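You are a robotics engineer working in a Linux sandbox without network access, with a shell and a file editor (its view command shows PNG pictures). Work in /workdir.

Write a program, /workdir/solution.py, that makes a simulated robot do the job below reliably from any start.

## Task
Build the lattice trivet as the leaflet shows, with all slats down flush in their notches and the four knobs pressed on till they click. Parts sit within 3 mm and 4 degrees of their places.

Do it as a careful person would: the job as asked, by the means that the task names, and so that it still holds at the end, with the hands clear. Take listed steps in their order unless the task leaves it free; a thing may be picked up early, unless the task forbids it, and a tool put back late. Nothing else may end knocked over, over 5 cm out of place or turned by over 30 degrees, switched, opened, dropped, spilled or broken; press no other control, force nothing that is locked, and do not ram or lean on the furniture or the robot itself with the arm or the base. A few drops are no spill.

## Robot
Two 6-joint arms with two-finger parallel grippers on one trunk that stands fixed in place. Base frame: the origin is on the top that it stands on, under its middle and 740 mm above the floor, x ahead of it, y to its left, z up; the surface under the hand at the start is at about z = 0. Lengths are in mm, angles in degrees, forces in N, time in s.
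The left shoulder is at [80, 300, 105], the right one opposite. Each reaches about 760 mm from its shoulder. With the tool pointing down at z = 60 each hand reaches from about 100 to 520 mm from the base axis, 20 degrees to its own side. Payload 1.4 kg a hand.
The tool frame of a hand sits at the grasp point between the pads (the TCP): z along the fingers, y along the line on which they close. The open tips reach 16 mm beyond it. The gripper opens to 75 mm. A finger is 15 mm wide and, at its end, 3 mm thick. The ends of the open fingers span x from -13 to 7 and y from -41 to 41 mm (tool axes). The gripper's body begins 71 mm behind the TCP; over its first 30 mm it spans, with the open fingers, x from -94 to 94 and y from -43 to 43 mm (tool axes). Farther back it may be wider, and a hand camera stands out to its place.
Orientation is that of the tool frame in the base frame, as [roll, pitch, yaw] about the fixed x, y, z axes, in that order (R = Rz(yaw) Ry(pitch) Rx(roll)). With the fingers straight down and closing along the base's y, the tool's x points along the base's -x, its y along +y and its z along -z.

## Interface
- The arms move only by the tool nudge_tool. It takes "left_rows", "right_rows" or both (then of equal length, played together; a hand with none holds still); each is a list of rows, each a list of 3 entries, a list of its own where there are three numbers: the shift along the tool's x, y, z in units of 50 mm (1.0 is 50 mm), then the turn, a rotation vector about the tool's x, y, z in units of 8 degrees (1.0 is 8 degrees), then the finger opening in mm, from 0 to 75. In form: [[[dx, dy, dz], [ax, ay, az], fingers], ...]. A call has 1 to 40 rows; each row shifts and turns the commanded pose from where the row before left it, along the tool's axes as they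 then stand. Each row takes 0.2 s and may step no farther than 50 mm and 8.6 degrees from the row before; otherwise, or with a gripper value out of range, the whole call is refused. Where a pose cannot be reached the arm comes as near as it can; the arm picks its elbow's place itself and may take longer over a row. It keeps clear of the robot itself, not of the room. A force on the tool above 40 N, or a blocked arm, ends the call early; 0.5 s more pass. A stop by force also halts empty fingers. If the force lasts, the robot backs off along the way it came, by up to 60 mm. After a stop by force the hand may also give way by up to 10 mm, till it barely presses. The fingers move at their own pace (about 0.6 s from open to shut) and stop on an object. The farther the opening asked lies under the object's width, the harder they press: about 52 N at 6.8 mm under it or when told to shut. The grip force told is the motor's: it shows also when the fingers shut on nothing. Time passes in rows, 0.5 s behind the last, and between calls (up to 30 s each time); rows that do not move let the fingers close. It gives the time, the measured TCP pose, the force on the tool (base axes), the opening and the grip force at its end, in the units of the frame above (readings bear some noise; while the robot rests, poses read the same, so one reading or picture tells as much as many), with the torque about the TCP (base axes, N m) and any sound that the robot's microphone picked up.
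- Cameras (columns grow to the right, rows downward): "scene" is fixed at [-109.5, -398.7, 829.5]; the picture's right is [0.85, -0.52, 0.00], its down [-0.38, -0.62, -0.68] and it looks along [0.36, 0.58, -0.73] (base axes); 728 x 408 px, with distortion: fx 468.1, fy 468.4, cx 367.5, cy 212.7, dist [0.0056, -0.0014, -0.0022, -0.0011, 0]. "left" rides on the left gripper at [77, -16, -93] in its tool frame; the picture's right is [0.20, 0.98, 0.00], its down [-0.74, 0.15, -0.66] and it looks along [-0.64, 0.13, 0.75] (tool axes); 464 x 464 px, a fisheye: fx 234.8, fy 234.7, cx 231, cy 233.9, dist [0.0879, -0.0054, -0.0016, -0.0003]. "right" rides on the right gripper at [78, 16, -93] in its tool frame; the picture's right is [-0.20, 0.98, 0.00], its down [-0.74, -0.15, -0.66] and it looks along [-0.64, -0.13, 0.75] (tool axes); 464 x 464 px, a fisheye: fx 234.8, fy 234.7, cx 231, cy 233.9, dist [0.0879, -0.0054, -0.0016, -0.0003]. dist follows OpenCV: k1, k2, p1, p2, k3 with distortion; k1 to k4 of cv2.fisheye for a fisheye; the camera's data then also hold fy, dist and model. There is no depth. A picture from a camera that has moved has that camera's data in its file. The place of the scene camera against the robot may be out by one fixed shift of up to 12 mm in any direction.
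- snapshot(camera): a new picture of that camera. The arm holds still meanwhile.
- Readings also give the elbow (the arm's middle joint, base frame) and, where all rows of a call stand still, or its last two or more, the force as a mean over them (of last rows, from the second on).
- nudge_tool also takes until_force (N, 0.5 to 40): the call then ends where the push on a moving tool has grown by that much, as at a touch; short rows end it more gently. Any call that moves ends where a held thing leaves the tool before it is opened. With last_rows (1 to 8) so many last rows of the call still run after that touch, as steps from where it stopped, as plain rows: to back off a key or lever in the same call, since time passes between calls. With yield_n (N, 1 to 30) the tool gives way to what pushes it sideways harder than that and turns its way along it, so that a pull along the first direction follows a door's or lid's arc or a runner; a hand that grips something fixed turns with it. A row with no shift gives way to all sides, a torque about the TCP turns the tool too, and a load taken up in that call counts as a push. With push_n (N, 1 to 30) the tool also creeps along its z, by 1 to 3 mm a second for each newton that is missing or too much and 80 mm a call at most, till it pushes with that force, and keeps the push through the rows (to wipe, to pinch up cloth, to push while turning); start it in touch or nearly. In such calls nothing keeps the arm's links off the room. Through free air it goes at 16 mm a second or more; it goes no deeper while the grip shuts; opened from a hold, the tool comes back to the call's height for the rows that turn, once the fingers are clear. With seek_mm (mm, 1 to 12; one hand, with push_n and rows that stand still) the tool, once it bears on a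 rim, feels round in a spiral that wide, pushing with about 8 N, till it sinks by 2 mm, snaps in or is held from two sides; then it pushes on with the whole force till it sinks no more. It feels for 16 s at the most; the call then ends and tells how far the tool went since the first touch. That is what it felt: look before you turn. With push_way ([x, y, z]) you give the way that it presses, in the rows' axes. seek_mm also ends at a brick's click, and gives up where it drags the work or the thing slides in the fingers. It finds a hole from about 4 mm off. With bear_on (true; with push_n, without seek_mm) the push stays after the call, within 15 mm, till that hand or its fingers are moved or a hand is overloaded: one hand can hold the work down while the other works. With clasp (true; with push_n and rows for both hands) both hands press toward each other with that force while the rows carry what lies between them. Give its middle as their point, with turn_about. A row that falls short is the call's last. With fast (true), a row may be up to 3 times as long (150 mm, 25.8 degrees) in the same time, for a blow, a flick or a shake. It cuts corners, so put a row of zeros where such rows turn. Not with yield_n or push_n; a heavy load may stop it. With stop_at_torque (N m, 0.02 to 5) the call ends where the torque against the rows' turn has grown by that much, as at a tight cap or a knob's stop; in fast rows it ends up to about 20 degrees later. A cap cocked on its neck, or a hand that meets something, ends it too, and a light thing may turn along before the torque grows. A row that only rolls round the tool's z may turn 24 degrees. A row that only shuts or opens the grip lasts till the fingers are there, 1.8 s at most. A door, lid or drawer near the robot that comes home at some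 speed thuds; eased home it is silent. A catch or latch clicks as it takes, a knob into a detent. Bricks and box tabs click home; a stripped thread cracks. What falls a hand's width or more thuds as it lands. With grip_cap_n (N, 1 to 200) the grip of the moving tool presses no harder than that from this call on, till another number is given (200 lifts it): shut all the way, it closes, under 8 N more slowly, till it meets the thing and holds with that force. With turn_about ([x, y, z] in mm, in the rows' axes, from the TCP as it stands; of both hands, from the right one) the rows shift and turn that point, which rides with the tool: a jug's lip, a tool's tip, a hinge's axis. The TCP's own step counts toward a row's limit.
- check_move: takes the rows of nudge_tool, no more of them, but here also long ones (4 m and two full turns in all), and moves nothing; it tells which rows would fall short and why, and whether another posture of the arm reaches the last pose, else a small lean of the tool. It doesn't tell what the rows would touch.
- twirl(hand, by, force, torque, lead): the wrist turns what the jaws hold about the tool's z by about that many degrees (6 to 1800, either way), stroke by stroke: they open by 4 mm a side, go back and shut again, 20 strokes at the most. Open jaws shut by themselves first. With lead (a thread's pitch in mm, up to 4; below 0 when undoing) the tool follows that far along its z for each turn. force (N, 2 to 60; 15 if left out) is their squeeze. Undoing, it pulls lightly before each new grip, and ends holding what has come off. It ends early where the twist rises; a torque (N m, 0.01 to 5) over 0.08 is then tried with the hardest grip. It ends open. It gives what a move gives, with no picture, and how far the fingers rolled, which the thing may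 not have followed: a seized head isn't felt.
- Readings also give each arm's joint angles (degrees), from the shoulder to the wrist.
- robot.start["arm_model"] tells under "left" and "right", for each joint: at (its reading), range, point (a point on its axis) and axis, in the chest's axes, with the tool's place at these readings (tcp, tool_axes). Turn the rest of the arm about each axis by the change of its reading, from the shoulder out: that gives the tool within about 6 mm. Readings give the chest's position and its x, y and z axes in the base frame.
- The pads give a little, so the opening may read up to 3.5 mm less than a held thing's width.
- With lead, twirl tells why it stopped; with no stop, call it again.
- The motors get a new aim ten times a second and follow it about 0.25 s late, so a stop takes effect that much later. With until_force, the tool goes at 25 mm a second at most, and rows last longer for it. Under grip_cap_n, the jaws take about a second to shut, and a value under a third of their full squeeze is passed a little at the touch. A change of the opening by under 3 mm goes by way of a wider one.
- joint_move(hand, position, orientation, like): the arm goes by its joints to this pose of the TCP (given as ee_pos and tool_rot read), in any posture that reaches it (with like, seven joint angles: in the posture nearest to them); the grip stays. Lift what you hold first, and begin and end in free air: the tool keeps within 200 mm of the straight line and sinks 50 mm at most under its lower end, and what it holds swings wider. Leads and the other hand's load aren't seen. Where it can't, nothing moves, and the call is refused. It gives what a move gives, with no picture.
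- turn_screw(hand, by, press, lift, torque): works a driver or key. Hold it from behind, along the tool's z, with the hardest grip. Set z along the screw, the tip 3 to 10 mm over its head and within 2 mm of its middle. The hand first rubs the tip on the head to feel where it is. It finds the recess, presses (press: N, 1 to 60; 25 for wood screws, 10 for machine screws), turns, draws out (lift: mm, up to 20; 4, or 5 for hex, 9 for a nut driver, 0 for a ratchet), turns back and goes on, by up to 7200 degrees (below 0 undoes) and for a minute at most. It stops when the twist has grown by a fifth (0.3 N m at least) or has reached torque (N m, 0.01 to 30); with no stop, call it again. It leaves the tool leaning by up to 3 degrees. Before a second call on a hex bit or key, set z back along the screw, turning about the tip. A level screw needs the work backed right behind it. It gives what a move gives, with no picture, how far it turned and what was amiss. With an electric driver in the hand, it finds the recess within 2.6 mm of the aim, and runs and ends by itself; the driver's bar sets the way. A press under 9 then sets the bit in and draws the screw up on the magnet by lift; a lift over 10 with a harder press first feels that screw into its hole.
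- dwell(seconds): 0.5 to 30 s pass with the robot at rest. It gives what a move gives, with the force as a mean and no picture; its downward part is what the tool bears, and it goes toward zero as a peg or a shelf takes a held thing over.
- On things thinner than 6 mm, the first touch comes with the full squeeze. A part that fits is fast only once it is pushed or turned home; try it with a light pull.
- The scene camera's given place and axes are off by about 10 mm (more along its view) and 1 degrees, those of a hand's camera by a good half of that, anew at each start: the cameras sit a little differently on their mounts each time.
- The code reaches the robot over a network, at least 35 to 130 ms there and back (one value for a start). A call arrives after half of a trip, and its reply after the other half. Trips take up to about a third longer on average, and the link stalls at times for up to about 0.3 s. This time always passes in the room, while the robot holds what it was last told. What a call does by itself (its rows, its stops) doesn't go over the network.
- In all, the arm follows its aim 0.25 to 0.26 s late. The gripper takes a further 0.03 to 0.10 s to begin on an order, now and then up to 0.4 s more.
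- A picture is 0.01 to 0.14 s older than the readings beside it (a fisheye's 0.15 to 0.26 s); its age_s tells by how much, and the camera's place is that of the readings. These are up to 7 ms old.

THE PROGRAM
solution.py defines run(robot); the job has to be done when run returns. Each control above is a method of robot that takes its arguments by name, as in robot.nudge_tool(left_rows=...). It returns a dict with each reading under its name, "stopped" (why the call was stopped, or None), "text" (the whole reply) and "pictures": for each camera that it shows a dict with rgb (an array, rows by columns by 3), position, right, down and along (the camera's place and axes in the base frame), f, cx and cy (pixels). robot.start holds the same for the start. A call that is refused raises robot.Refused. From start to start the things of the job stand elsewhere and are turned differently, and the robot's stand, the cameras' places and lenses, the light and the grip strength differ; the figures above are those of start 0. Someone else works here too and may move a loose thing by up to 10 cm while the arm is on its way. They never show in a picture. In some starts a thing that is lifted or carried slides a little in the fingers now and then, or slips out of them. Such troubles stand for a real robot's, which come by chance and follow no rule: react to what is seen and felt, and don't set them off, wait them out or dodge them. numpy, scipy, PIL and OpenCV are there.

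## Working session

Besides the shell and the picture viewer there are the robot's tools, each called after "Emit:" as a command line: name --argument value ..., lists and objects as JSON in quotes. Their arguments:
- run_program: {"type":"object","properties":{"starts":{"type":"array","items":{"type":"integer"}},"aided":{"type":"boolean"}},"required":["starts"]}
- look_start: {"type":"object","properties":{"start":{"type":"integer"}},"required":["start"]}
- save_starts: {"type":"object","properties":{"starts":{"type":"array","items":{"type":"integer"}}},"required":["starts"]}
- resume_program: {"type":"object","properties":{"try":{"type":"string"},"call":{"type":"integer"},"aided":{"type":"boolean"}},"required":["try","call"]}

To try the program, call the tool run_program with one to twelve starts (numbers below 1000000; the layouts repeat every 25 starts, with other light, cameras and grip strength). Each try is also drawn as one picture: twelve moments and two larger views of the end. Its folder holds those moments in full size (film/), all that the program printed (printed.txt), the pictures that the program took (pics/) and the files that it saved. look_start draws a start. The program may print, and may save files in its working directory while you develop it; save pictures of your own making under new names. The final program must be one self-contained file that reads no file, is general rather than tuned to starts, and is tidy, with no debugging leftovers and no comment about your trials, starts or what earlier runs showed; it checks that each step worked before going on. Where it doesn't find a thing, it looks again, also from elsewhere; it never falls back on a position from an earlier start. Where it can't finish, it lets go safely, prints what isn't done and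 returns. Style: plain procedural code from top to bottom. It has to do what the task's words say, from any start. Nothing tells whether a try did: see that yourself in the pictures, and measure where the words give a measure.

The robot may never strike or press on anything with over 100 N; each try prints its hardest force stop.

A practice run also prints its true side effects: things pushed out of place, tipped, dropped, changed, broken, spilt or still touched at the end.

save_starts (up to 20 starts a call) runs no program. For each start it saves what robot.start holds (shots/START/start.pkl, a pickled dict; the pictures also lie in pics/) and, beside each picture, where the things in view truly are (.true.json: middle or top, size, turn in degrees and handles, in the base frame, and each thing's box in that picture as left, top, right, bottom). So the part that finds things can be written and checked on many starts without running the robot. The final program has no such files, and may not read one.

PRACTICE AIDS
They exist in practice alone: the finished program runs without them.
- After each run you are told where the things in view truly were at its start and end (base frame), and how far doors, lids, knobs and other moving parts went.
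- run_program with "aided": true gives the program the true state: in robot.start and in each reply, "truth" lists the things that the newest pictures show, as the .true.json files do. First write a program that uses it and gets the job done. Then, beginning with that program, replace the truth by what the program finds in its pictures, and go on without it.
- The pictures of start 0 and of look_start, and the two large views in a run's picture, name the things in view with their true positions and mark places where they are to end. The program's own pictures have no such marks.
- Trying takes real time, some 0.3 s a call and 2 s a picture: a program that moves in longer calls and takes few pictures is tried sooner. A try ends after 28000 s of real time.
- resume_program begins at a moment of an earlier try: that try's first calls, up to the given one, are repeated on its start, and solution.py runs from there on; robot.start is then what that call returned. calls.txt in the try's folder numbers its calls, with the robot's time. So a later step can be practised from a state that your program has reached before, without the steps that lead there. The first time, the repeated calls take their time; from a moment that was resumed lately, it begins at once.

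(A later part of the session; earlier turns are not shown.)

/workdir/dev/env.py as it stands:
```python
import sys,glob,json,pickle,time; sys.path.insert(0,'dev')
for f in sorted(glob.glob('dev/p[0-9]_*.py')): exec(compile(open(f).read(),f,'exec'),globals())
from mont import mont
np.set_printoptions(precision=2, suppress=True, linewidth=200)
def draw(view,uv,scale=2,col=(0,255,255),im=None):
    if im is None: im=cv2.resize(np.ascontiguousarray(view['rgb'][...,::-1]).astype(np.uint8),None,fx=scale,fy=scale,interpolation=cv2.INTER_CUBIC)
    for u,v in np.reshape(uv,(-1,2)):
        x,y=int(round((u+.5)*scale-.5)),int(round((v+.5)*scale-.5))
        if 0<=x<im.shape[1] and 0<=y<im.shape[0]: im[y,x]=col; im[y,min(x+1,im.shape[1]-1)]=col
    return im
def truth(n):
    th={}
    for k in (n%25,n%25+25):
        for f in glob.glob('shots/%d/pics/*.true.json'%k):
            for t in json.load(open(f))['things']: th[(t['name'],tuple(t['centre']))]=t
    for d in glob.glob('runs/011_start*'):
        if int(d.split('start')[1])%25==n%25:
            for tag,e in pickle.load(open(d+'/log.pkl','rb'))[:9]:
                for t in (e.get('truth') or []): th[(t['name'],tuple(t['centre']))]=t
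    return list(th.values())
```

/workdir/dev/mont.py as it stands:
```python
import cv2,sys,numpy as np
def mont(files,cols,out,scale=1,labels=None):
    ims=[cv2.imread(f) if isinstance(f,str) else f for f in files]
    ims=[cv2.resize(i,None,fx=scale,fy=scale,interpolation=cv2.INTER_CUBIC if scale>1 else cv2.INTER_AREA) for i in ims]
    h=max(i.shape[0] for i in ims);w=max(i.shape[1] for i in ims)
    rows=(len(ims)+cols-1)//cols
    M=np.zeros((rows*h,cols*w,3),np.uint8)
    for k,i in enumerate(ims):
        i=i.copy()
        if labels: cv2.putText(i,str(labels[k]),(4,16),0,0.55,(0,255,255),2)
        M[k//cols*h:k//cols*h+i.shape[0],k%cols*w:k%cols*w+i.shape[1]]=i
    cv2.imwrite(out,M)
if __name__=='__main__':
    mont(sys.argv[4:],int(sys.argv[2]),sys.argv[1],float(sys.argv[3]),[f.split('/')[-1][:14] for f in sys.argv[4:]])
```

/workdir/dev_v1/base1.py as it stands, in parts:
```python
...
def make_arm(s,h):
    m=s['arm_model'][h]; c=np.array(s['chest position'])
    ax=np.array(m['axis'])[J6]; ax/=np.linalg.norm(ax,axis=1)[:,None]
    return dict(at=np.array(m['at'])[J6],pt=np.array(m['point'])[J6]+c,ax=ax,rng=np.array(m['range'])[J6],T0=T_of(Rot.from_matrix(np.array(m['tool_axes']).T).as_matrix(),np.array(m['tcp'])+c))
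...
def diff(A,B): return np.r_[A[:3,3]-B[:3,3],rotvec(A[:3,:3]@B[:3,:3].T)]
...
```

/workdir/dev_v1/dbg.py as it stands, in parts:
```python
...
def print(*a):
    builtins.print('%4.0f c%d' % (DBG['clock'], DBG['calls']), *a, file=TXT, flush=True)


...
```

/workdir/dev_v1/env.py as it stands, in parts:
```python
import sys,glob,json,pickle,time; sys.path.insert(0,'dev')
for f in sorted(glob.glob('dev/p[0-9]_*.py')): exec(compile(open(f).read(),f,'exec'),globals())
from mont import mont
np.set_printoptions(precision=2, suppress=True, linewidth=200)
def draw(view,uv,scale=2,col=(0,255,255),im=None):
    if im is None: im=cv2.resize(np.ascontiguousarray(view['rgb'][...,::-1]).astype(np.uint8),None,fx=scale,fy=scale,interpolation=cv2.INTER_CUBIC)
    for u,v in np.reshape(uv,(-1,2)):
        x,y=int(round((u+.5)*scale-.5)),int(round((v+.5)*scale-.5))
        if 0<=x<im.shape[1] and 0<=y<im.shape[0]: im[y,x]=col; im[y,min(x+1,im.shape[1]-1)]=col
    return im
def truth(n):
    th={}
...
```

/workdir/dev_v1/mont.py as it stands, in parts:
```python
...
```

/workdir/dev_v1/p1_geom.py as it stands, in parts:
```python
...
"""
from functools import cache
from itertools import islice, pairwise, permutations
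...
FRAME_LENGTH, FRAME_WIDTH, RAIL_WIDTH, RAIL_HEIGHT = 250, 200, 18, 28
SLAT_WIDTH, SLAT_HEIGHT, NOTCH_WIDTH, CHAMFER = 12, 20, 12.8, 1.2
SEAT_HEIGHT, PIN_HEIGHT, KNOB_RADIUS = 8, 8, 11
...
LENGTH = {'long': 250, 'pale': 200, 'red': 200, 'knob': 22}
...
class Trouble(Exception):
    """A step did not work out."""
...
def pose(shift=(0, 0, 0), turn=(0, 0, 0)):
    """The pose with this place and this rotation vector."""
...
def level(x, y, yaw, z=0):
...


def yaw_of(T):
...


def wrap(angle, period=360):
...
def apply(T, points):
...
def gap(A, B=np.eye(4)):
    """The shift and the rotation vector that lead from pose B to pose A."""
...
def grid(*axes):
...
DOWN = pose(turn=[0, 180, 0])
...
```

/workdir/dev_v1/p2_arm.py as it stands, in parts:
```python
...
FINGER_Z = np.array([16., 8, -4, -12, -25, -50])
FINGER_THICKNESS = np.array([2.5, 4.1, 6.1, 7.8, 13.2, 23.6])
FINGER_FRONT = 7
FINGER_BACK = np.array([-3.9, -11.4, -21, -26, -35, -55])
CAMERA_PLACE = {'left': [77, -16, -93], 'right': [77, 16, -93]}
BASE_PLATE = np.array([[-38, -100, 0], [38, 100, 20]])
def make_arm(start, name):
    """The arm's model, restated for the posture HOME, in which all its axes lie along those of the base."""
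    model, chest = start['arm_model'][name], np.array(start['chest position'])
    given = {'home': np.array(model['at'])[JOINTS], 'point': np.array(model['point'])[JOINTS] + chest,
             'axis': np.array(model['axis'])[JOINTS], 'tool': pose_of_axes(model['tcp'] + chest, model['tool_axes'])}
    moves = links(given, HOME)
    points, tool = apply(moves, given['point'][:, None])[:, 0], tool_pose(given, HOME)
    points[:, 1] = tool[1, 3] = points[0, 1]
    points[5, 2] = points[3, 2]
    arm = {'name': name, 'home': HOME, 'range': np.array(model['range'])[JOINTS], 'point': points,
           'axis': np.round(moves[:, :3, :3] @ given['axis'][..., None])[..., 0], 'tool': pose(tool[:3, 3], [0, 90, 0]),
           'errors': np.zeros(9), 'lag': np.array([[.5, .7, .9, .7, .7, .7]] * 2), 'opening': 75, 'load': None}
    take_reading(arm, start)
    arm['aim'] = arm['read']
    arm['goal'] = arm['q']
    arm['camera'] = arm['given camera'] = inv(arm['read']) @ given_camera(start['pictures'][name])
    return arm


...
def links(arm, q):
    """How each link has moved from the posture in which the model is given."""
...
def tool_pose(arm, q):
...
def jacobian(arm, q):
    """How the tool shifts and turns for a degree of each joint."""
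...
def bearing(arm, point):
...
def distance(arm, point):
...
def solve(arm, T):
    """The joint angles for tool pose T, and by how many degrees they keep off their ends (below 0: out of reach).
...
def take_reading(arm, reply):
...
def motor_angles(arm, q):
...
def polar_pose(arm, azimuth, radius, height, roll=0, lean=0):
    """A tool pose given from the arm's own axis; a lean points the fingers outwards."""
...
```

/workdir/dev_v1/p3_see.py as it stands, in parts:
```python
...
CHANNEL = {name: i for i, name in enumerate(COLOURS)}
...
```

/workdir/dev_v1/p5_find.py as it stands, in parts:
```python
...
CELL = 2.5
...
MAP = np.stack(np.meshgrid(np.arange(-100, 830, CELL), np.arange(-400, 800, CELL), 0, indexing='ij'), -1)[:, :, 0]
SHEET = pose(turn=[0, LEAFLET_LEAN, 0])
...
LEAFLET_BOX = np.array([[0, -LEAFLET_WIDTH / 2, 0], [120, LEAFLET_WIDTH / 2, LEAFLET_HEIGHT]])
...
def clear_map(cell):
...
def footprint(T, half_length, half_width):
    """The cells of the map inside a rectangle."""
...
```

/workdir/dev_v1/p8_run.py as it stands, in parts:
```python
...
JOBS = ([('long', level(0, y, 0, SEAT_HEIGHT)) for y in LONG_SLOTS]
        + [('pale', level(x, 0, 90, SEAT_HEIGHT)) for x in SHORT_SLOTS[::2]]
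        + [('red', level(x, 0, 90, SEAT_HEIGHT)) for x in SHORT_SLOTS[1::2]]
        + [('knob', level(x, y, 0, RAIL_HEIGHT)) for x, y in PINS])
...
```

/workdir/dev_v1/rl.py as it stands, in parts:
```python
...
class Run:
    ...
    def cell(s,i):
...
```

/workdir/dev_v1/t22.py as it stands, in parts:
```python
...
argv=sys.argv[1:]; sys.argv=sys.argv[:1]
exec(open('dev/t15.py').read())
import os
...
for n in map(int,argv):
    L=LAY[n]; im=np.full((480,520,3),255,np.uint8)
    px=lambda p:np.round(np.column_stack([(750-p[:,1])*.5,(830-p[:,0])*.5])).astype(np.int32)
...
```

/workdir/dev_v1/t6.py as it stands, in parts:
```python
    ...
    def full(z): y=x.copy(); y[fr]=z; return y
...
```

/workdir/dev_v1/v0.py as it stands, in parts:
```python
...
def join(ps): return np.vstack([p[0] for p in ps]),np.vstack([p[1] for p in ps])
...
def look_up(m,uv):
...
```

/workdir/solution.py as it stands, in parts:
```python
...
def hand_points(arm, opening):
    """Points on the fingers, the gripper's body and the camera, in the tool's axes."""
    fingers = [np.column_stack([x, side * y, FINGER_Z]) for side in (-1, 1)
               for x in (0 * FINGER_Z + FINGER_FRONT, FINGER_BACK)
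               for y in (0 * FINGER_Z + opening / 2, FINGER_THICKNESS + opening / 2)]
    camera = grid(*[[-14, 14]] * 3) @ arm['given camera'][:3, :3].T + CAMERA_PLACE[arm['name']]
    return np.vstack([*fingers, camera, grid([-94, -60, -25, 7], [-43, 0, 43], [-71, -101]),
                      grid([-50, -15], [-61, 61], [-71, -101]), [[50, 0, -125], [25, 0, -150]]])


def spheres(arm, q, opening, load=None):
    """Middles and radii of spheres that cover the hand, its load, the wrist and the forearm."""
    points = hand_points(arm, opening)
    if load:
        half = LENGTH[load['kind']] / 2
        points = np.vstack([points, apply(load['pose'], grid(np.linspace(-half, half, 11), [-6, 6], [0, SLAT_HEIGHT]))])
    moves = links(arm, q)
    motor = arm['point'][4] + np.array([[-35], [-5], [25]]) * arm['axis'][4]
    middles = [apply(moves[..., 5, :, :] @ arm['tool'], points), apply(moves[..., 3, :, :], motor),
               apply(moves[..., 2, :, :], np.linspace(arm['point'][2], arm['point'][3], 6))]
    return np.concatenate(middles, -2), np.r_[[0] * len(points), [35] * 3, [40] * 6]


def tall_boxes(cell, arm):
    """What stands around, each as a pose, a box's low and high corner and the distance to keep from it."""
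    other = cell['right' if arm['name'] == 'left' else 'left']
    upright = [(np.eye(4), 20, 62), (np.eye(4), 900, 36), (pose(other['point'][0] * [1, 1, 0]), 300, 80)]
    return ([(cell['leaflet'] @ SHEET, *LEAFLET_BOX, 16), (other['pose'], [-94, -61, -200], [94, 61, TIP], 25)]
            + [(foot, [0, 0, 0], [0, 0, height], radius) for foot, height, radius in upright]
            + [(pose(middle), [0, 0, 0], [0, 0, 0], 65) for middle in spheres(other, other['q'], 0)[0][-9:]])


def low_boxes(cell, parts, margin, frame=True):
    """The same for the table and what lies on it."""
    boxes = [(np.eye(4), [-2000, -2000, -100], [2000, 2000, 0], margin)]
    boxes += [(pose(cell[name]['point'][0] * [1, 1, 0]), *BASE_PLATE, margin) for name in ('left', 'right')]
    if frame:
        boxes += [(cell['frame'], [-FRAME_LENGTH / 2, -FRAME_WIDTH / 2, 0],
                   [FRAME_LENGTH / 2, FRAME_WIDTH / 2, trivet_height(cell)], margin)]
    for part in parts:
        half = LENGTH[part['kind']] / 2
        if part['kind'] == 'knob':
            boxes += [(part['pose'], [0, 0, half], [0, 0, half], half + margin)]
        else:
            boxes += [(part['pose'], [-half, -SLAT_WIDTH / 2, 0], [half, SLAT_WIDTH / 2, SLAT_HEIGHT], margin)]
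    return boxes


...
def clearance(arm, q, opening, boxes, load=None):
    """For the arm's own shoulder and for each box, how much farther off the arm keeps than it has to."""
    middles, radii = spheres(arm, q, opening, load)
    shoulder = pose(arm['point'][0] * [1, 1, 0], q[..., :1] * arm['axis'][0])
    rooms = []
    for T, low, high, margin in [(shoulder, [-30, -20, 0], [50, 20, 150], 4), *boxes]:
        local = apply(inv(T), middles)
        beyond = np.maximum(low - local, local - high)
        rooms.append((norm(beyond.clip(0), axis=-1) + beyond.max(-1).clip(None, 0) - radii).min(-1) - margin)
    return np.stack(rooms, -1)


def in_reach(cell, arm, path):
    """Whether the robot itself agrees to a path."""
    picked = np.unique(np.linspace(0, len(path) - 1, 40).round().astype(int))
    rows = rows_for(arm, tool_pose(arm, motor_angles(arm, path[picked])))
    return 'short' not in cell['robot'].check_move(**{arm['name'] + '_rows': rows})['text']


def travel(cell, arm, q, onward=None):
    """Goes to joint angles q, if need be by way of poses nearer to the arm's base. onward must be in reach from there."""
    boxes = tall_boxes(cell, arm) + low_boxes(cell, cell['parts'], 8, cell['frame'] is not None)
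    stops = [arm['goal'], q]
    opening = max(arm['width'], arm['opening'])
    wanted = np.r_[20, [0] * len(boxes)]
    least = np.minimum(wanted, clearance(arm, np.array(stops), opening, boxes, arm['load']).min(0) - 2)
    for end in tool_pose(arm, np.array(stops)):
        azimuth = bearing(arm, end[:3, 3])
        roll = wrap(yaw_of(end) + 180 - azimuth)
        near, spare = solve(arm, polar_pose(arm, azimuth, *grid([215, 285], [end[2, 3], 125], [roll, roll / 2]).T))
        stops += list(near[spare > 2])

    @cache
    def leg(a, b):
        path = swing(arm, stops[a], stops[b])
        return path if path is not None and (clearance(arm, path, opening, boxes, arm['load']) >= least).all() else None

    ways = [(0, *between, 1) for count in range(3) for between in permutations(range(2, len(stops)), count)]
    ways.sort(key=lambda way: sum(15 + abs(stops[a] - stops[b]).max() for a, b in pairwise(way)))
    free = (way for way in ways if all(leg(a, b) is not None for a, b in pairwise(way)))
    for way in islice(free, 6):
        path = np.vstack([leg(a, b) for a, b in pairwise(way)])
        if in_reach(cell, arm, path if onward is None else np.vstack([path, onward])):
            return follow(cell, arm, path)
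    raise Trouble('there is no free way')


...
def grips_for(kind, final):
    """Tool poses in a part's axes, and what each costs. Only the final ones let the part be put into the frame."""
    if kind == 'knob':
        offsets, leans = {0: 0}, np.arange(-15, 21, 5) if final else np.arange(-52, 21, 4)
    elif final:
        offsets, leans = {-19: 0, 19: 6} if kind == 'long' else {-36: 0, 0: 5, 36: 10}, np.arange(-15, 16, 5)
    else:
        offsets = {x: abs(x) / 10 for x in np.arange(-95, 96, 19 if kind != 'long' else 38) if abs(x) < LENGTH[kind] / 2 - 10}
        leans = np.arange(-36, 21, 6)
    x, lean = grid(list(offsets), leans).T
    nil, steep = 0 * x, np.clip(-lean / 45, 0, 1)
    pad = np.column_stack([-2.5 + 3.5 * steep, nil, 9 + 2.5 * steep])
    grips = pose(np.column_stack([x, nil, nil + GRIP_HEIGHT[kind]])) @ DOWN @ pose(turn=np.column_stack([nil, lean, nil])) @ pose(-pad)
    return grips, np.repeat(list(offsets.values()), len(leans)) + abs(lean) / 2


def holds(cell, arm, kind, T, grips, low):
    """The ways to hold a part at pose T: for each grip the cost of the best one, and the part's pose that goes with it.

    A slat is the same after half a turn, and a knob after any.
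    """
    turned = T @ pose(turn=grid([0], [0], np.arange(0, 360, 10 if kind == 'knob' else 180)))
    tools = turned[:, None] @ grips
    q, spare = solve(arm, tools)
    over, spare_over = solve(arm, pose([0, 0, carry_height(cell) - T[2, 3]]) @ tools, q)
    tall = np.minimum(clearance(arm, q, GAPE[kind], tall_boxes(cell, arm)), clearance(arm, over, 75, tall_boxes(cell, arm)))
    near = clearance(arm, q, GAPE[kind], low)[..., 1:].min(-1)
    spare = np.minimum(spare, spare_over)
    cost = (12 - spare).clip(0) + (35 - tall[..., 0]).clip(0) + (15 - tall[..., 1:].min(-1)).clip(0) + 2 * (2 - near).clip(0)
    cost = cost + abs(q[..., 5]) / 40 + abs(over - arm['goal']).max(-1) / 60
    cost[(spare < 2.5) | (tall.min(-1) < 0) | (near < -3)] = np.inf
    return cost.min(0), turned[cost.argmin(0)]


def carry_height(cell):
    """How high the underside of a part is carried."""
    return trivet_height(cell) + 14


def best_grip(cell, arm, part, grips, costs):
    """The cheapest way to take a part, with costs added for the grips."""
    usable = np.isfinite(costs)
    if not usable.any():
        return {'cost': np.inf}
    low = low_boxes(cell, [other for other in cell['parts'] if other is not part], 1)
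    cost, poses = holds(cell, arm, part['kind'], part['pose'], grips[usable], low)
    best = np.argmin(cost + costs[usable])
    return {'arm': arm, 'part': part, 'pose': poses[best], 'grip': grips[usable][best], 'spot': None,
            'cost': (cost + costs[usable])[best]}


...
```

```bash
cd /workdir; cat > dev/p4_move.py <<'E'
# ---------------------------------------------------------------- moving

def rows_for(arm, aims):
    steps = gap(inv(np.concatenate([[arm['aim']], aims[:-1]])) @ aims).round(5)
    return [[list(step[:3] / 50), list(step[3:] / 8), float(arm['opening'])] for step in steps]


def send(arm, angles, **options):
    """Plays one row for each set of motor angles."""
    aims = tool_pose(arm, np.array(angles))
    rows = rows_for(arm, aims)
    for first in range(0, len(rows), 40):
        reply = arm['robot'].nudge_tool(**{arm['name'] + '_rows': rows[first:first + 40]}, **options)
        arm['aim'] = aims[first:first + 40][-1]
        take_reading(arm, reply)
        if reply['stopped']:
            arm['goal'] = arm['q']
            anchor(arm)
            raise Trouble('the move was stopped: %s' % reply['stopped'])
    return reply


def anchor(arm):
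    """Rows are relative, so their errors add up: this ties the robot's aim to the arm's goal again."""
    angles = motor_angles(arm, arm['goal'])
    arm['aim'] = tool_pose(arm, angles)
    with suppress(arm['robot'].Refused):
        take_reading(arm, arm['robot'].joint_move(
            hand=arm['name'], position=list(arm['aim'][:3, 3]), like=list(np.insert(angles, 2, 0)),
            orientation=list(Rotation.from_matrix(arm['aim'][:3, :3]).as_euler('xyz', degrees=True))))


def follow(arm, path, free=True):
    """Runs through true joint angles, leading each joint by the lag that its friction causes.

    A move through free air also teaches how large that lag is.
    """
    path = np.array(path)
    steps = np.diff(path, axis=0, prepend=[arm['goal']])
    way = np.clip(steps / .04, -1, 1)
    angles = motor_angles(arm, path)
    led = angles + way * np.where(way > 0, arm['lag'][0], arm['lag'][1])
    arm['goal'] = path[-1]
    reply = send(arm, [*led, led[-1], led[-1], led[-1], angles[-1]])
    if free:
        short = np.clip((angles[-1] - arm['read q']) * way[-1], -1, 1) * (abs(steps[-4:].sum(0)) > .6)
        arm['lag'] = np.clip(arm['lag'] + .35 * short * [way[-1] > 0, way[-1] < 0], -1, 2.5)
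    return reply


def swing(arm, a, b, even=True):
    """Joint angles for the rows of a move from a to b by the joints, as a rule with the height changing evenly."""
    poses = tool_pose(arm, np.linspace(a, b, 12))
    steps = gap(poses[1:], poses[:-1])
    count = int(11 * max(norm(steps[:, :3], axis=1).max() / 36, norm(steps[:, 3:], axis=1).max() / 6.5)) + 5
    pace = np.minimum(1, np.minimum(np.arange(1, count + 1) / 3, np.arange(count, 0, -1) / 5))
    parts = np.cumsum(pace) / pace.sum()
    between = tool_pose(arm, a + parts[:, None] * (b - a))
    if even:
        between[:, 2, 3] = np.interp(parts, [0, 1], poses[[0, -1], 2, 3])
    path, spare = solve(arm, between)
    return path if spare.min() >= 0 else None


def straight(arm, poses, pace=8):
    """Joint angles for the rows of straight moves through tool poses."""
    between = []
    for begin, end in pairwise(poses):
        way = gap(end, begin)
        parts = np.linspace(0, 1, int(max(norm(way[:3]) / pace, norm(way[3:]) / 3, 2)) + 2)[1:, None] * way
        between.append(pose(parts[:, :3] + begin[:3, 3], parts[:, 3:]) @ pose(turn=gap(begin)[3:]))
    path, spare = solve(arm, np.concatenate(between))
    if spare.min() < -1:
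        raise Trouble('a pose is out of reach')
    return path


def move(arm, poses, pace=8, free=True):
    return follow(arm, straight(arm, [tool_pose(arm, arm['goal']), *poses], pace), free)


def run_up(arm, T):
    """Arrives at tool pose T from above with every joint sliding, which stick and slip spoil least."""
    path = straight(arm, [tool_pose(arm, arm['goal']), T], 12)
    q = path[-1]
    J = jacobian(arm, q)
    ways = grid([1], [1], *[[-1, 1]] * 4) * [1.1, 1.1 + 6 / abs(J[2, 1]), 1.1, 1.1, 1.1, 1.1]
    moved = ways @ J.T
    way = ways[np.argmin(norm(moved[:, :2], axis=1) + 2 * norm(moved[:, 3:], axis=1) + moved[:, 2] / 2)]
    back = path - np.linspace(0, 1, len(path))[:, None].clip(.6) * way
    follow(arm, [*back, *np.linspace(q - way, q, 5)[1:]])


def set_fingers(arm, opening):
    arm['opening'] = opening
    send(arm, [motor_angles(arm, arm['goal'])] * 3)
E
cat > dev/p6_plan.py <<'E'
# ---------------------------------------------------------------- keeping clear

def hand_points(arm, opening):
    """Points on the fingers, the gripper's body and the camera, in the tool's axes."""
    fingers = [np.column_stack([x, side * y, FINGER_Z]) for side in (-1, 1)
               for x in (0 * FINGER_Z + FINGER_FRONT, FINGER_BACK)
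               for y in (0 * FINGER_Z + opening / 2, FINGER_THICKNESS + opening / 2)]
    camera = grid(*[[-14, 14]] * 3) @ arm['given camera'][:3, :3].T + CAMERA_PLACE[arm['name']]
    body = grid([-94, -60, -25, 7], [-43, 0, 43], [-71, -101])
    return np.vstack([*fingers, camera, body, [[50, 0, -125], [25, 0, -150]]])


def spheres(arm, q, opening, load=None):
    """Middles and radii of spheres that cover the hand, its load, the wrist and the forearm."""
    points = hand_points(arm, opening)
    if load:
        half = LENGTH[load['kind']] / 2
        points = np.vstack([points, apply(load['pose'], grid(np.linspace(-half, half, 11), [-6, 6], [0, SLAT_HEIGHT]))])
    moves = links(arm, q)
    motor = arm['point'][4] + np.array([[-35], [-5], [25]]) * arm['axis'][4]
    middles = [apply(moves[..., 5, :, :] @ arm['tool'], points), apply(moves[..., 3, :, :], motor),
               apply(moves[..., 2, :, :], np.linspace(arm['point'][2], arm['point'][3], 6))]
    return np.concatenate(middles, -2), np.r_[[0] * len(points), [35] * 3, [40] * 6]


def tall_boxes(cell):
    """What stands around, each as a pose, a box's low and high corner and the distance to keep from it."""
    idle = cell['idle']
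    tcp = idle['pose'][:3, 3]
    foot = level(*idle['point'][0, :2], bearing(idle, tcp))
    return [(cell['leaflet'] @ SHEET, *LEAFLET_BOX, 8), (np.eye(4), [0, 0, 0], [0, 0, 20], 62),
            (np.eye(4), [0, 0, 0], [0, 0, 900], 36), (foot, [0, 0, 0], [0, 0, 400], 80),
            (foot, [0, -60, tcp[2] - 40], [distance(idle, tcp) + 100, 60, 700], 20)]


def low_boxes(cell, parts, margin, frame=True):
    """The same for the table and what lies on it."""
    boxes = [(np.eye(4), [-2000, -2000, -100], [2000, 2000, 0], margin)]
    boxes += [(pose(cell[name]['point'][0] * [1, 1, 0]), *BASE_PLATE, margin) for name in ('arm', 'idle')]
    if frame:
        boxes += [(cell['frame'], [-FRAME_LENGTH / 2, -FRAME_WIDTH / 2, 0],
                   [FRAME_LENGTH / 2, FRAME_WIDTH / 2, trivet_height(cell)], margin)]
    for part in parts:
        half = LENGTH[part['kind']] / 2
        if part['kind'] == 'knob':
            boxes += [(part['pose'], [0, 0, half], [0, 0, half], half + margin)]
        else:
            boxes += [(part['pose'], [-half, -SLAT_WIDTH / 2, 0], [half, SLAT_WIDTH / 2, SLAT_HEIGHT], margin)]
    return boxes


def trivet_height(cell):
    return RAIL_HEIGHT + (2 * KNOB_RADIUS if any(kind == 'knob' for kind, _ in cell['built']) else PIN_HEIGHT)


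def carry_height(cell):
    """How high the underside of a part is carried."""
    return trivet_height(cell) + 14


def clearance(arm, q, opening, boxes, load=None):
    """For the arm's own shoulder and for each box, how much farther off the arm keeps than it has to."""
    middles, radii = spheres(arm, q, opening, load)
    middles = np.swapaxes(middles, -1, -2).copy()
    shoulder = pose(arm['point'][0] * [1, 1, 0], q[..., :1] * arm['axis'][0])
    rooms = []
    for T, low, high, margin in [(shoulder, [-30, -20, 0], [50, 20, 150], 4), *boxes]:
        into = inv(T @ pose(np.add(high, low) / 2))
        beyond = abs(into[..., :3, :3] @ middles + into[..., :3, 3:]) - np.subtract(high, low)[:, None] / 2
        away = np.sqrt(np.square(beyond.clip(0)).sum(-2)) + beyond.max(-2).clip(None, 0)
        rooms.append((away - radii).min(-1) - margin)
    return np.stack(rooms, -1)


def in_reach(arm, path):
    """Whether the robot itself agrees to a path."""
    picked = np.unique(np.linspace(0, len(path) - 1, 40).round().astype(int))
    rows = rows_for(arm, tool_pose(arm, motor_angles(arm, path[picked])))
    return 'short' not in arm['robot'].check_move(**{arm['name'] + '_rows': rows})['text']


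def travel(cell, T, then=None):
    """Takes the tool to pose T, if need be by way of poses nearer to the arm's base. then must be in reach from there."""
    arm, tall = cell['arm'], tall_boxes(cell)
    boxes = tall + low_boxes(cell, cell['parts'], 8, cell['frame'] is not None)
    stops, opening = [arm['goal'], solve(arm, T)[0]], max(arm['width'], arm['opening'])
    wanted = np.r_[20, 12, [5] * (len(tall) - 1), [0] * (len(boxes) - len(tall))]
    least = np.minimum(wanted, clearance(arm, np.array(stops), opening, boxes, arm['load']).min(0) - 2)
    for end in tool_pose(arm, np.array(stops)):
        azimuth = bearing(arm, end[:3, 3])
        roll = wrap(yaw_of(end) + 180 - azimuth)
        vias = grid([azimuth, azimuth - 20, azimuth + 20], [215, 285], [end[2, 3], 125], [roll, roll / 2])
        near, spare = solve(arm, polar_pose(arm, *vias.T))
        stops += list(near[(spare > 2) & (clearance(arm, near, opening, boxes, arm['load']) >= least).all(-1)])

    @cache
    def leg(a, b):
        path = swing(arm, stops[a], stops[b])
        return path if path is not None and (clearance(arm, path, opening, boxes, arm['load']) >= least).all() else None

    lengths = 25 + abs(np.array(stops)[:, None] - stops).max(-1)
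    ways = [(0, *between, 1) for count in range(3) for between in permutations(range(2, len(stops)), count)]
    ways.sort(key=lambda way: lengths[way[:-1], way[1:]].sum())
    free = (way for way in ways if all(leg(*step) is not None for step in sorted(pairwise(way), key=min)))
    for way in islice(free, 8):
        path = np.vstack([leg(a, b) for a, b in pairwise(way)])
        if in_reach(arm, path if then is None else np.vstack([path, straight(arm, [T, then])])):
            return follow(arm, path)
    raise Trouble('there is no free way')


# ---------------------------------------------------------------- choosing grips

GRIP_HEIGHT = {'long': 12.5, 'pale': 18, 'red': 18, 'knob': KNOB_RADIUS + 1}
GAPE = {'long': 28, 'pale': 28, 'red': 28, 'knob': 38}


def raised(T, height):
    return pose([0, 0, height]) @ T


def grips_for(kind, final):
    """Tool poses in a part's axes, and what each costs. Only the final ones let the part be put into the frame."""
    leans, tilts, height = np.arange(-15, 16, 5), [0], GRIP_HEIGHT[kind]
    offsets = {'long': {-19: 0, 19: 6}, 'knob': {0: 0}}.get(kind, {-35: 0, 1: 5, 37: 10})
    if not final:
        leans, tilts, height = np.arange(-52, 21, 3 if kind == 'knob' else 8), np.arange(-24, 25, 8), KNOB_RADIUS + 1
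        offsets = {'long': [-100, -57, -19, 19, 57, 100], 'knob': [0]}.get(kind, [-80, -40, 0, 40, 80])
        offsets = {x: abs(x) / 10 for x in offsets}
    x, lean, tilt = grid(list(offsets), leans, tilts).T
    nil, steep = 0 * x, np.clip(-lean / 45, 0, 1)
    pad = np.column_stack([-2.5 + 3.5 * steep, nil, 9 + 2.5 * steep])
    grips = (pose(np.column_stack([x, nil, nil + height]), np.column_stack([tilt, nil, nil])) @ DOWN
             @ pose(turn=np.column_stack([nil, lean, nil])) @ pose(-pad))
    return grips, np.array([offsets[offset] for offset in x]) + abs(lean) / 2 + tilt ** 2 / 12


def between_pads(kind, T):
    """The pose that the pads leave to a part which lay at T in the tool's axes before they closed."""
    pad = apply(inv(T), [[0, 0, 9]])[0, 0]
    middle = pose([0, 0, KNOB_RADIUS] if kind == 'knob' else [pad, 0, SLAT_HEIGHT / 2])
    T = T @ middle
    turn = np.degrees(np.cross(T[:3, 1], [0, 1, 0])) * (kind != 'knob')
    return pose(T[:3, 3] * [1, 0, 1], turn) @ pose(turn=gap(T)[3:]) @ inv(middle)


def holds(cell, kind, T, grips, low):
    """The ways to hold a part at pose T: for each grip the cost of the best one, and the part's pose that goes with it.

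    A slat is the same after half a turn, and a knob after any.
    """
    arm, tall = cell['arm'], tall_boxes(cell)
    turned = T @ pose(turn=grid([0], [0], np.arange(0, 360, 6 if kind == 'knob' else 180)))
    tools = turned[:, None] @ grips
    (q, over), spare = solve(arm, np.array([tools, raised(tools, carry_height(cell) - T[2, 3])]))
    spare = spare.min(0)
    costs, able = np.full(spare.shape, np.inf), spare > 2.5
    if able.any():
        q, over = q[able], over[able]
        room = clearance(arm, np.array([q, over]), GAPE[kind], tall).min(0)
        near = clearance(arm, q, GAPE[kind], low)[:, 1:].min(-1)
        cost = (12 - spare[able]).clip(0) + (35 - room[:, 0]).clip(0) + (20 - room[:, 1:].min(-1)).clip(0)
        cost += 2 * (2 - near).clip(0) + abs(q[:, 5]) / 40 + abs(over - arm['goal']).max(-1) / 60
        costs[able] = np.where((room.min(-1) < 0) | (near < -3), np.inf, cost)
    return costs.min(0), turned[costs.argmin(0)]


def best_grip(cell, part, grips, costs):
    """The cheapest way to take a part, with costs added for the grips."""
    low = low_boxes(cell, [other for other in cell['parts'] if other is not part], 1, part['pose'][2, 3] < 4)
    cost, poses = holds(cell, part['kind'], part['pose'], grips, low)
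    best = np.argmin(cost + costs)
    return {'part': part, 'pose': poses[best], 'grip': grips[best], 'cost': (cost + costs)[best], 'final': True}


def final_grips(cell, kind, place):
    """The grips with which a part can go to its place, and what they cost there."""
    grips, costs = grips_for(kind, True)
    return grips, costs + holds(cell, kind, cell['frame'] @ place, grips, low_boxes(cell, [], 1, False))[0]


def free_spots(cell, kind, near):
    """Poses for a part on bare table within easy reach, the nearest to a pose first."""
    azimuth, radius, turn = grid(np.arange(-75, 106, 6), np.arange(200, 441, 40),
                                 [0] if kind == 'knob' else [0, -30, 30, -60, 60]).T
    spots = polar_pose(cell['arm'], azimuth, radius, 0, turn) @ DOWN
    bare = (cell['map'][..., CHANNEL['table']] > .6) & ~footprint(cell['frame'], FRAME_LENGTH / 2, FRAME_WIDTH / 2)
    room = cv2.distanceTransform(bare.astype(np.uint8), cv2.DIST_L2, 3) * CELL
    spines = apply(spots, grid(np.linspace(-.5, .5, 11) * LENGTH[kind], [0], [0]))
    spots = spots[look_up(room, (spines - MAP[0, 0])[..., 1::-1] / CELL).min(1) > 24]
    return spots[np.argsort(norm(spots[:, :2, 3] - near[:2, 3], axis=1))]


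def plan_put_down(cell, place):
    """A spot for the held part from which it can be taken again for its place."""
    arm = cell['arm']
    kind, grip = arm['load']['kind'], inv(arm['load']['pose'])
    grips, costs = final_grips(cell, kind, place)
    least, best = np.inf, None
    for spot in free_spots(cell, kind, arm['pose']):
        (cost,), (T,) = holds(cell, kind, spot, grip[None], low_boxes(cell, cell['parts'], 1))
        if cost < least:
            again = best_grip(cell, {'kind': kind, 'pose': spot}, grips, costs - min(costs.min(), 1e3))['cost']
            if cost + min(again, 100) < least:
                least, best = cost + min(again, 100), T
        if least < 20:
            break
    if best is None:
        raise Trouble('there is no free spot on the table')
    return best


def plan_fetch(cell, kind, place):
    """Which part to take, and with which grip. A part that lies badly has to be laid elsewhere first."""
    parts = [part for part in cell['parts'] if part['kind'] == kind]
    for final, (grips, costs) in ((True, final_grips(cell, kind, place)), (False, grips_for(kind, False))):
        plans = [best_grip(cell, part, grips, costs + 40 * max(.8 - part['match'], 0)) for part in parts]
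        if any(plan['cost'] < np.inf for plan in plans):
            return dict(min(plans, key=lambda plan: plan['cost']), final=final)
    raise Trouble('no %s part is in sight and within reach' % kind)
E
sed -i 's/^from functools import cache/from contextlib import suppress\nfrom functools import cache/' dev/p1_geom.py
cat > dev/t15.py <<'E'
# planner test on true layouts
exec(open('dev/env.py').read())
class Fake:
    Refused=KeyError
    def check_move(self,**k): return {'text':'ok'}
def follow(arm,path,free=True):
    st=gap(tool_pose(arm,path),tool_pose(arm,np.vstack([arm['goal'],path[:-1]]))); arm['big']=np.maximum(arm.get('big',0),[norm(st[:,:3],axis=1).max(),norm(st[:,3:],axis=1).max()])
    arm['goal']=arm['q']=path[-1]; arm['pose']=tool_pose(arm,path[-1]); arm['rows']=arm.get('rows',0)+len(path)
def setup(n):
    s=pickle.load(open('shots/%d/start.pkl'%n,'rb'))
    c=dict(pickle.load(open('dev/lay.pkl','rb'))[n],built=[],arm=dict(make_arm(s,'left'),robot=Fake()),idle=make_arm(s,'right'))
    follow(c['idle'],swing(c['idle'],c['idle']['goal'],c['idle']['goal']-[0,35,0,0,0,0],False))
    return c
def paint(cell):
    clear_map(cell); m=np.ones(MAP.shape[:2],bool)
    m&=~footprint(cell['frame'],130,105)
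    for p in cell['parts']: m&=~footprint(p['pose'],LENGTH[p['kind']]/2+2,12)
    m&=~footprint(cell['leaflet']@pose([300,0,0]),300,215); m&=distance(cell['arm'],MAP)>110; m&=norm(MAP[...,:2],axis=-1)>70
    m&=apply(inv(cell['frame']),MAP)[...,1]>-300
    cell['map'][...,0]=m
def gd(g):
    return 'x%d/l%d/t%d'%(round((g@[-2.5,0,9,1])[0]),round(gap(inv(DOWN)@g)[4]),round(gap(inv(DOWN)@g)[3]))
def over(cell,T,g): return raised(T,carry_height(cell)-T[2,3])@g
for n in [int(a) for a in sys.argv[1:]]:
    t=time.time(); cell=setup(n); a=cell['arm']; out=[]
    follow(a,solve(a,polar_pose(a,20,285,150))[0][None]); a['big']=0
    for kind,place in JOBS:
        for _ in range(3):
            try:
                p=plan_fetch(cell,kind,place); a['width']=a['opening']=GAPE[kind]
                if p['cost']>12 or not p['final']: out.append(kind[0]+':'+gd(p['grip'])+'/c%d'%p['cost']+('' if p['final'] else '>>'))
                travel(cell,over(cell,p['pose'],p['grip'])); a['load']={'kind':kind,'pose':between_pads(kind,inv(p['grip']))}; a['width']=a['opening']=12
                cell['parts']=[x for x in cell['parts'] if x is not p['part']]; g=inv(a['load']['pose'])
                if p['final']: T=holds(cell,kind,cell['frame']@place,g[None],low_boxes(cell,[],1,False))[1][0]
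                else: paint(cell); T=plan_put_down(cell,place)
                travel(cell,over(cell,T,g)); a['load']=None
            except Trouble as e: out.append('!!'+kind+' '+str(e)+str(a['load'] is None)); a['load']=None; break
            if p['final']: break
            cell['parts'].append(dict(p['part'],pose=T))
        cell['built'].append((kind,place))
    print(n,'%ds'%(time.time()-t),a['rows'],a['big'].round(1),' '.join(out),flush=True)
E
(python3 dev/t15.py $(seq 0 2 24) > dev/o1.txt 2>&1 &  python3 dev/t15.py $(seq 1 2 23) > dev/o2.txt 2>&1; wait); sort -n dev/o1.txt dev/o2.txt | cut -c1-250
```

```text
0 2s 537 [32.   6.2] r:x37/l15/t0/c43
1 4s 466 [32.8  6.1] l:x-99/l-12/t0/c19>> p:x1/l0/t0/c15 r:x1/l-44/t0/c28>> k:x1/l-15/t0/c29 k:x0/l15/t0/c39 k:x1/l-40/t0/c27>> k:x0/l-52/t0/c55>>
2 4s 460 [32.8  5.8] l:x-56/l-20/t0/c17>> r:x1/l-20/t0/c27>> k:x1/l-31/t0/c16>> k:x1/l-46/t0/c24>> k:x1/l-46/t0/c34>>
3 2s 558 [32.9  6.3] p:x37/l0/t0/c13 r:x-35/l15/t0/c29 k:x0/l0/t0/c35
4 3s 512 [32.8  6.2] l:x-56/l-20/t0/c17>> p:x-35/l0/t0/c16 r:x80/l4/t-8/c38>> r:x-34/l-15/t0/c14 k:x0/l15/t0/c18 k:x1/l-37/t0/c19>> k:x1/l-46/t0/c23>>
5 2s 534 [31.1  6.3] p:x-35/l15/t0/c30 p:x0/l-4/t16/c39>> !!red no red part is in sight and within reachTrue
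6 2s 533 [31.6  6.2] r:x1/l-44/t8/c31>>
7 2s 551 [32.3  6.1] p:x37/l0/t0/c14 r:x1/l15/t0/c24 k:x0/l5/t0/c41
8 3s 544 [32.6  6.3] p:x-34/l-10/t0/c14 r:x0/l-4/t24/c75>>
9 3s 552 [33.3  6.3] p:x-34/l-10/t0/c32 p:x0/l-4/t16/c32>> r:x-39/l-43/t23/c89>> k:x0/l0/t0/c16
10 2s 497 [32.4  6.2] p:x-34/l-15/t0/c34 p:x-79/l-12/t16/c60>> !!red no red part is in sight and within reachTrue k:x0/l0/t0/c22
11 2s 541 [31.8  6.3] r:x1/l10/t0/c17 k:x0/l5/t0/c23
12 1s 473 [32.1  6.2] r:x-34/l-15/t0/c27 k:x0/l10/t0/c15 k:x0/l15/t0/c26
13 3s 464 [32.7  6. ] l:x-99/l-12/t0/c19>> r:x-34/l-15/t0/c19 k:x0/l15/t0/c14 k:x1/l-37/t0/c19>> k:x1/l-40/t0/c21>> k:x0/l-52/t0/c39>>
14 2s 505 [32.1  6.2] p:x-34/l-15/t0/c24 r:x0/l-4/t24/c81>> k:x0/l0/t0/c27
15 2s 615 [32.2  6.2] p:x1/l15/t0/c32 p:x0/l4/t16/c42>> !!red no red part is in sight and within reachTrue k:x0/l10/t0/c13
16 4s 444 [32.3  6.2] l:x-99/l-12/t0/c20>> p:x-34/l-15/t0/c25 r:x1/l-44/t0/c23>> k:x1/l-15/t0/c14 k:x0/l15/t0/c18 k:x1/l-37/t0/c19>> k:x1/l-46/t0/c23>>
17 2s 592 [31.1  6.2] r:x37/l5/t0/c33 k:x0/l5/t0/c24
18 3s 522 [31.6  6.2] p:x37/l15/t0/c41 p:x1/l-12/t16/c55>> !!red no red part is in sight and within reachTrue k:x0/l0/t0/c15
19 2s 560 [32.1  6.2] p:x-34/l-15/t0/c24 r:x-79/l-44/t8/c39>>
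20 4s 478 [31.4  5.9] l:x-18/l-44/t8/c33>> r:x-34/l-15/t0/c19 k:x0/l15/t0/c15 k:x1/l-43/t0/c23>> k:x0/l-49/t0/c33>> k:x1/l-46/t0/c37>> k:x1/l-15/t0/c12
21 3s 663 [32.   6.2] l:x19/l10/t0/c48 p:x-35/l15/t0/c34 p:x0/l4/t16/c37>> r:x-79/l-44/t15/c77>>
22 3s 429 [31.2  6. ] l:x-56/l-20/t0/c17>> r:x-35/l-5/t0/c17 k:x0/l15/t0/c19 k:x0/l-49/t0/c30>>
23 3s 440 [31.7  5.8] l:x-56/l-20/t0/c17>> l:x-56/l-36/t0/c26>> r:x-39/l-20/t8/c29>> k:x0/l10/t0/c13 k:x0/l15/t0/c18 k:x1/l-40/t0/c21>>
24 4s 456 [32.3  6.2] l:x-18/l-15/t0/c13 l:x-99/l-12/t0/c19>> r:x-35/l5/t0/c28 k:x1/l-31/t0/c16>> k:x1/l-40/t0/c21>> k:x0/l-52/t0/c39>>
```

```bash
cd /workdir; sed -i "s/^exec(open('dev\/t15.py').read())/exec(open('dev\/env.py').read())/; s/np.full((480,520,3)/np.full((480,560,3)/" dev/t22.py; python3 dev/t22.py 5 10 18 >/dev/null; cat > dev/t24.py <<'E'
import sys
argv=sys.argv[1:]; sys.argv=sys.argv[:1]
exec(open('dev/t15.py').read())
for n in map(int,argv):
    cell=setup(n); a=cell['arm']; print(n,cell['idle']['pose'][:3,3])
    for p in cell['parts']:
        if p['kind'] in('red','pale') and p['pose'][1,3]<-60:
            for final in (True,False):
                g,c=grips_for(p['kind'],final); tools=(p['pose']@pose(turn=[[0,0,0],[0,0,180]]))[:,None]@g
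                (q,o),sp=solve(a,np.array([tools,raised(tools,50)])); ok=sp.min(0)>2.5
                room=clearance(a,np.array([q[ok],o[ok]]),28,tall_boxes(cell)).min(0) if ok.any() else None
                print('  ',p['kind'],p['pose'][:2,3],'r%.0f'%distance(a,p['pose'][:3,3]),'yaw%.0f'%yaw_of(p['pose']),final,ok.sum(),'spare max',sp.max((1,2)),None if room is None else room[room.min(1).argmax()].round())
E
python3 dev/t24.py 5 10 18 9
```

```text
5 [ 328.56 -294.85  304.1 ]
   pale [270. -86.] r439 yaw2 True 28 spare max [28.94 18.27] [168. 114. 176. 147. 149.  44.]
   pale [270. -86.] r439 yaw2 False 305 spare max [62.89 60.87] [167. 131. 137. 149. 162. 123.]
   pale [ 230. -127.] r460 yaw1 True 24 spare max [23.42 17.52] [166. 248.  69.  17.   5.   3.]
   pale [ 230. -127.] r460 yaw1 False 301 spare max [57.07 55.08] [166. 112. 163. 148. 141.  81.]
   pale [ 269. -165.] r510 yaw0 True 5 spare max [17.1   9.84] [168. 220. 119.  39.   7. -19.]
   pale [ 269. -165.] r510 yaw0 False 211 spare max [55.73 53.22] [173.  94. 204. 158. 140.  42.]
   red [ 350. -249.] r621 yaw1 True 0 spare max [-26.63 -34.01] None
   red [ 350. -249.] r621 yaw1 False 36 spare max [31.97 25.13] [172. 210. 149.  47.  11. -19.]
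10 [ 327.77 -295.1   304.67]
   pale [265. -79.] r431 yaw3 True 31 spare max [29.56 18.93] [167. 199. 144. 137. 125.  55.]
   pale [265. -79.] r431 yaw3 False 327 spare max [62.09 60.01] [167. 135. 167. 166. 188. 135.]
   pale [ 309. -125.] r493 yaw-2 True 9 spare max [21.04 10.13] [166. 234. 127.  68.  72.   9.]
   pale [ 309. -125.] r493 yaw-2 False 214 spare max [63.46 61.58] [166. 119. 216. 160. 177.  84.]
   pale [ 385. -178.] r578 yaw-3 True 0 spare max [ 0.93 -3.4 ] None
   pale [ 385. -178.] r578 yaw-3 False 82 spare max [57.97 53.96] [166. 201. 169. 115.  86.  34.]
   red [ 300. -224.] r577 yaw0 True 0 spare max [ -8.42 -16.3 ] None
   red [ 300. -224.] r577 yaw0 False 97 spare max [44.09 39.32] [172. 233. 190. 115.  49. -13.]
18 [ 327.63 -295.95  304.34]
   pale [290. -90.] r453 yaw-1 True 17 spare max [29.05 18.3 ] [166. 116. 131.  84. 110.  39.]
   pale [290. -90.] r453 yaw-1 False 275 spare max [65.21 63.71] [162. 121. 112. 128. 144. 118.]
   pale [ 308. -131.] r497 yaw-6 True 4 spare max [20.48 10.57] [166. 130. 128.  68.  73.  11.]
   pale [ 308. -131.] r497 yaw-6 False 198 spare max [66.49 63.25] [163. 140. 106.  95. 103.  84.]
   pale [ 304. -176.] r535 yaw2 True 0 spare max [11.52  1.49] None
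   pale [ 304. -176.] r535 yaw2 False 170 spare max [52.6  48.47] [173.  51. 205. 153. 126.  35.]
   red [ 175. -225.] r537 yaw0 True 0 spare max [ -4.51 -12.51] None
   red [ 175. -225.] r537 yaw0 False 167 spare max [42.76 39.01] [172. 131. 178. 104.  34.  -3.]
9 [ 329.15 -295.58  303.48]
   pale [259. -87.] r435 yaw2 True 30 spare max [28.96 18.63] [167. 134. 142. 132. 117.  46.]
   pale [259. -87.] r435 yaw2 False 322 spare max [61.8  59.74] [167. 130. 128. 144. 156. 122.]
   pale [ 273. -123.] r473 yaw0 True 18 spare max [23.56 15.52] [166. 119. 159.  88. 104.   7.]
   pale [ 273. -123.] r473 yaw0 False 260 spare max [60.42 59.1 ] [166. 111. 155. 141. 136.  85.]
   pale [ 292. -159.] r514 yaw-1 True 6 spare max [13.04 12.11] [168. 164. 130.  53.  33. -17.]
   pale [ 292. -159.] r514 yaw-1 False 195 spare max [59.19 55.31] [166.  59. 217. 145. 142.  49.]
   red [ 217. -231.] r554 yaw-22 True 0 spare max [0.08 0.08] None
   red [ 217. -231.] r554 yaw-22 False 114 spare max [62.48 58.9 ] [166. 259.  78.  17.  27.  22.]
```

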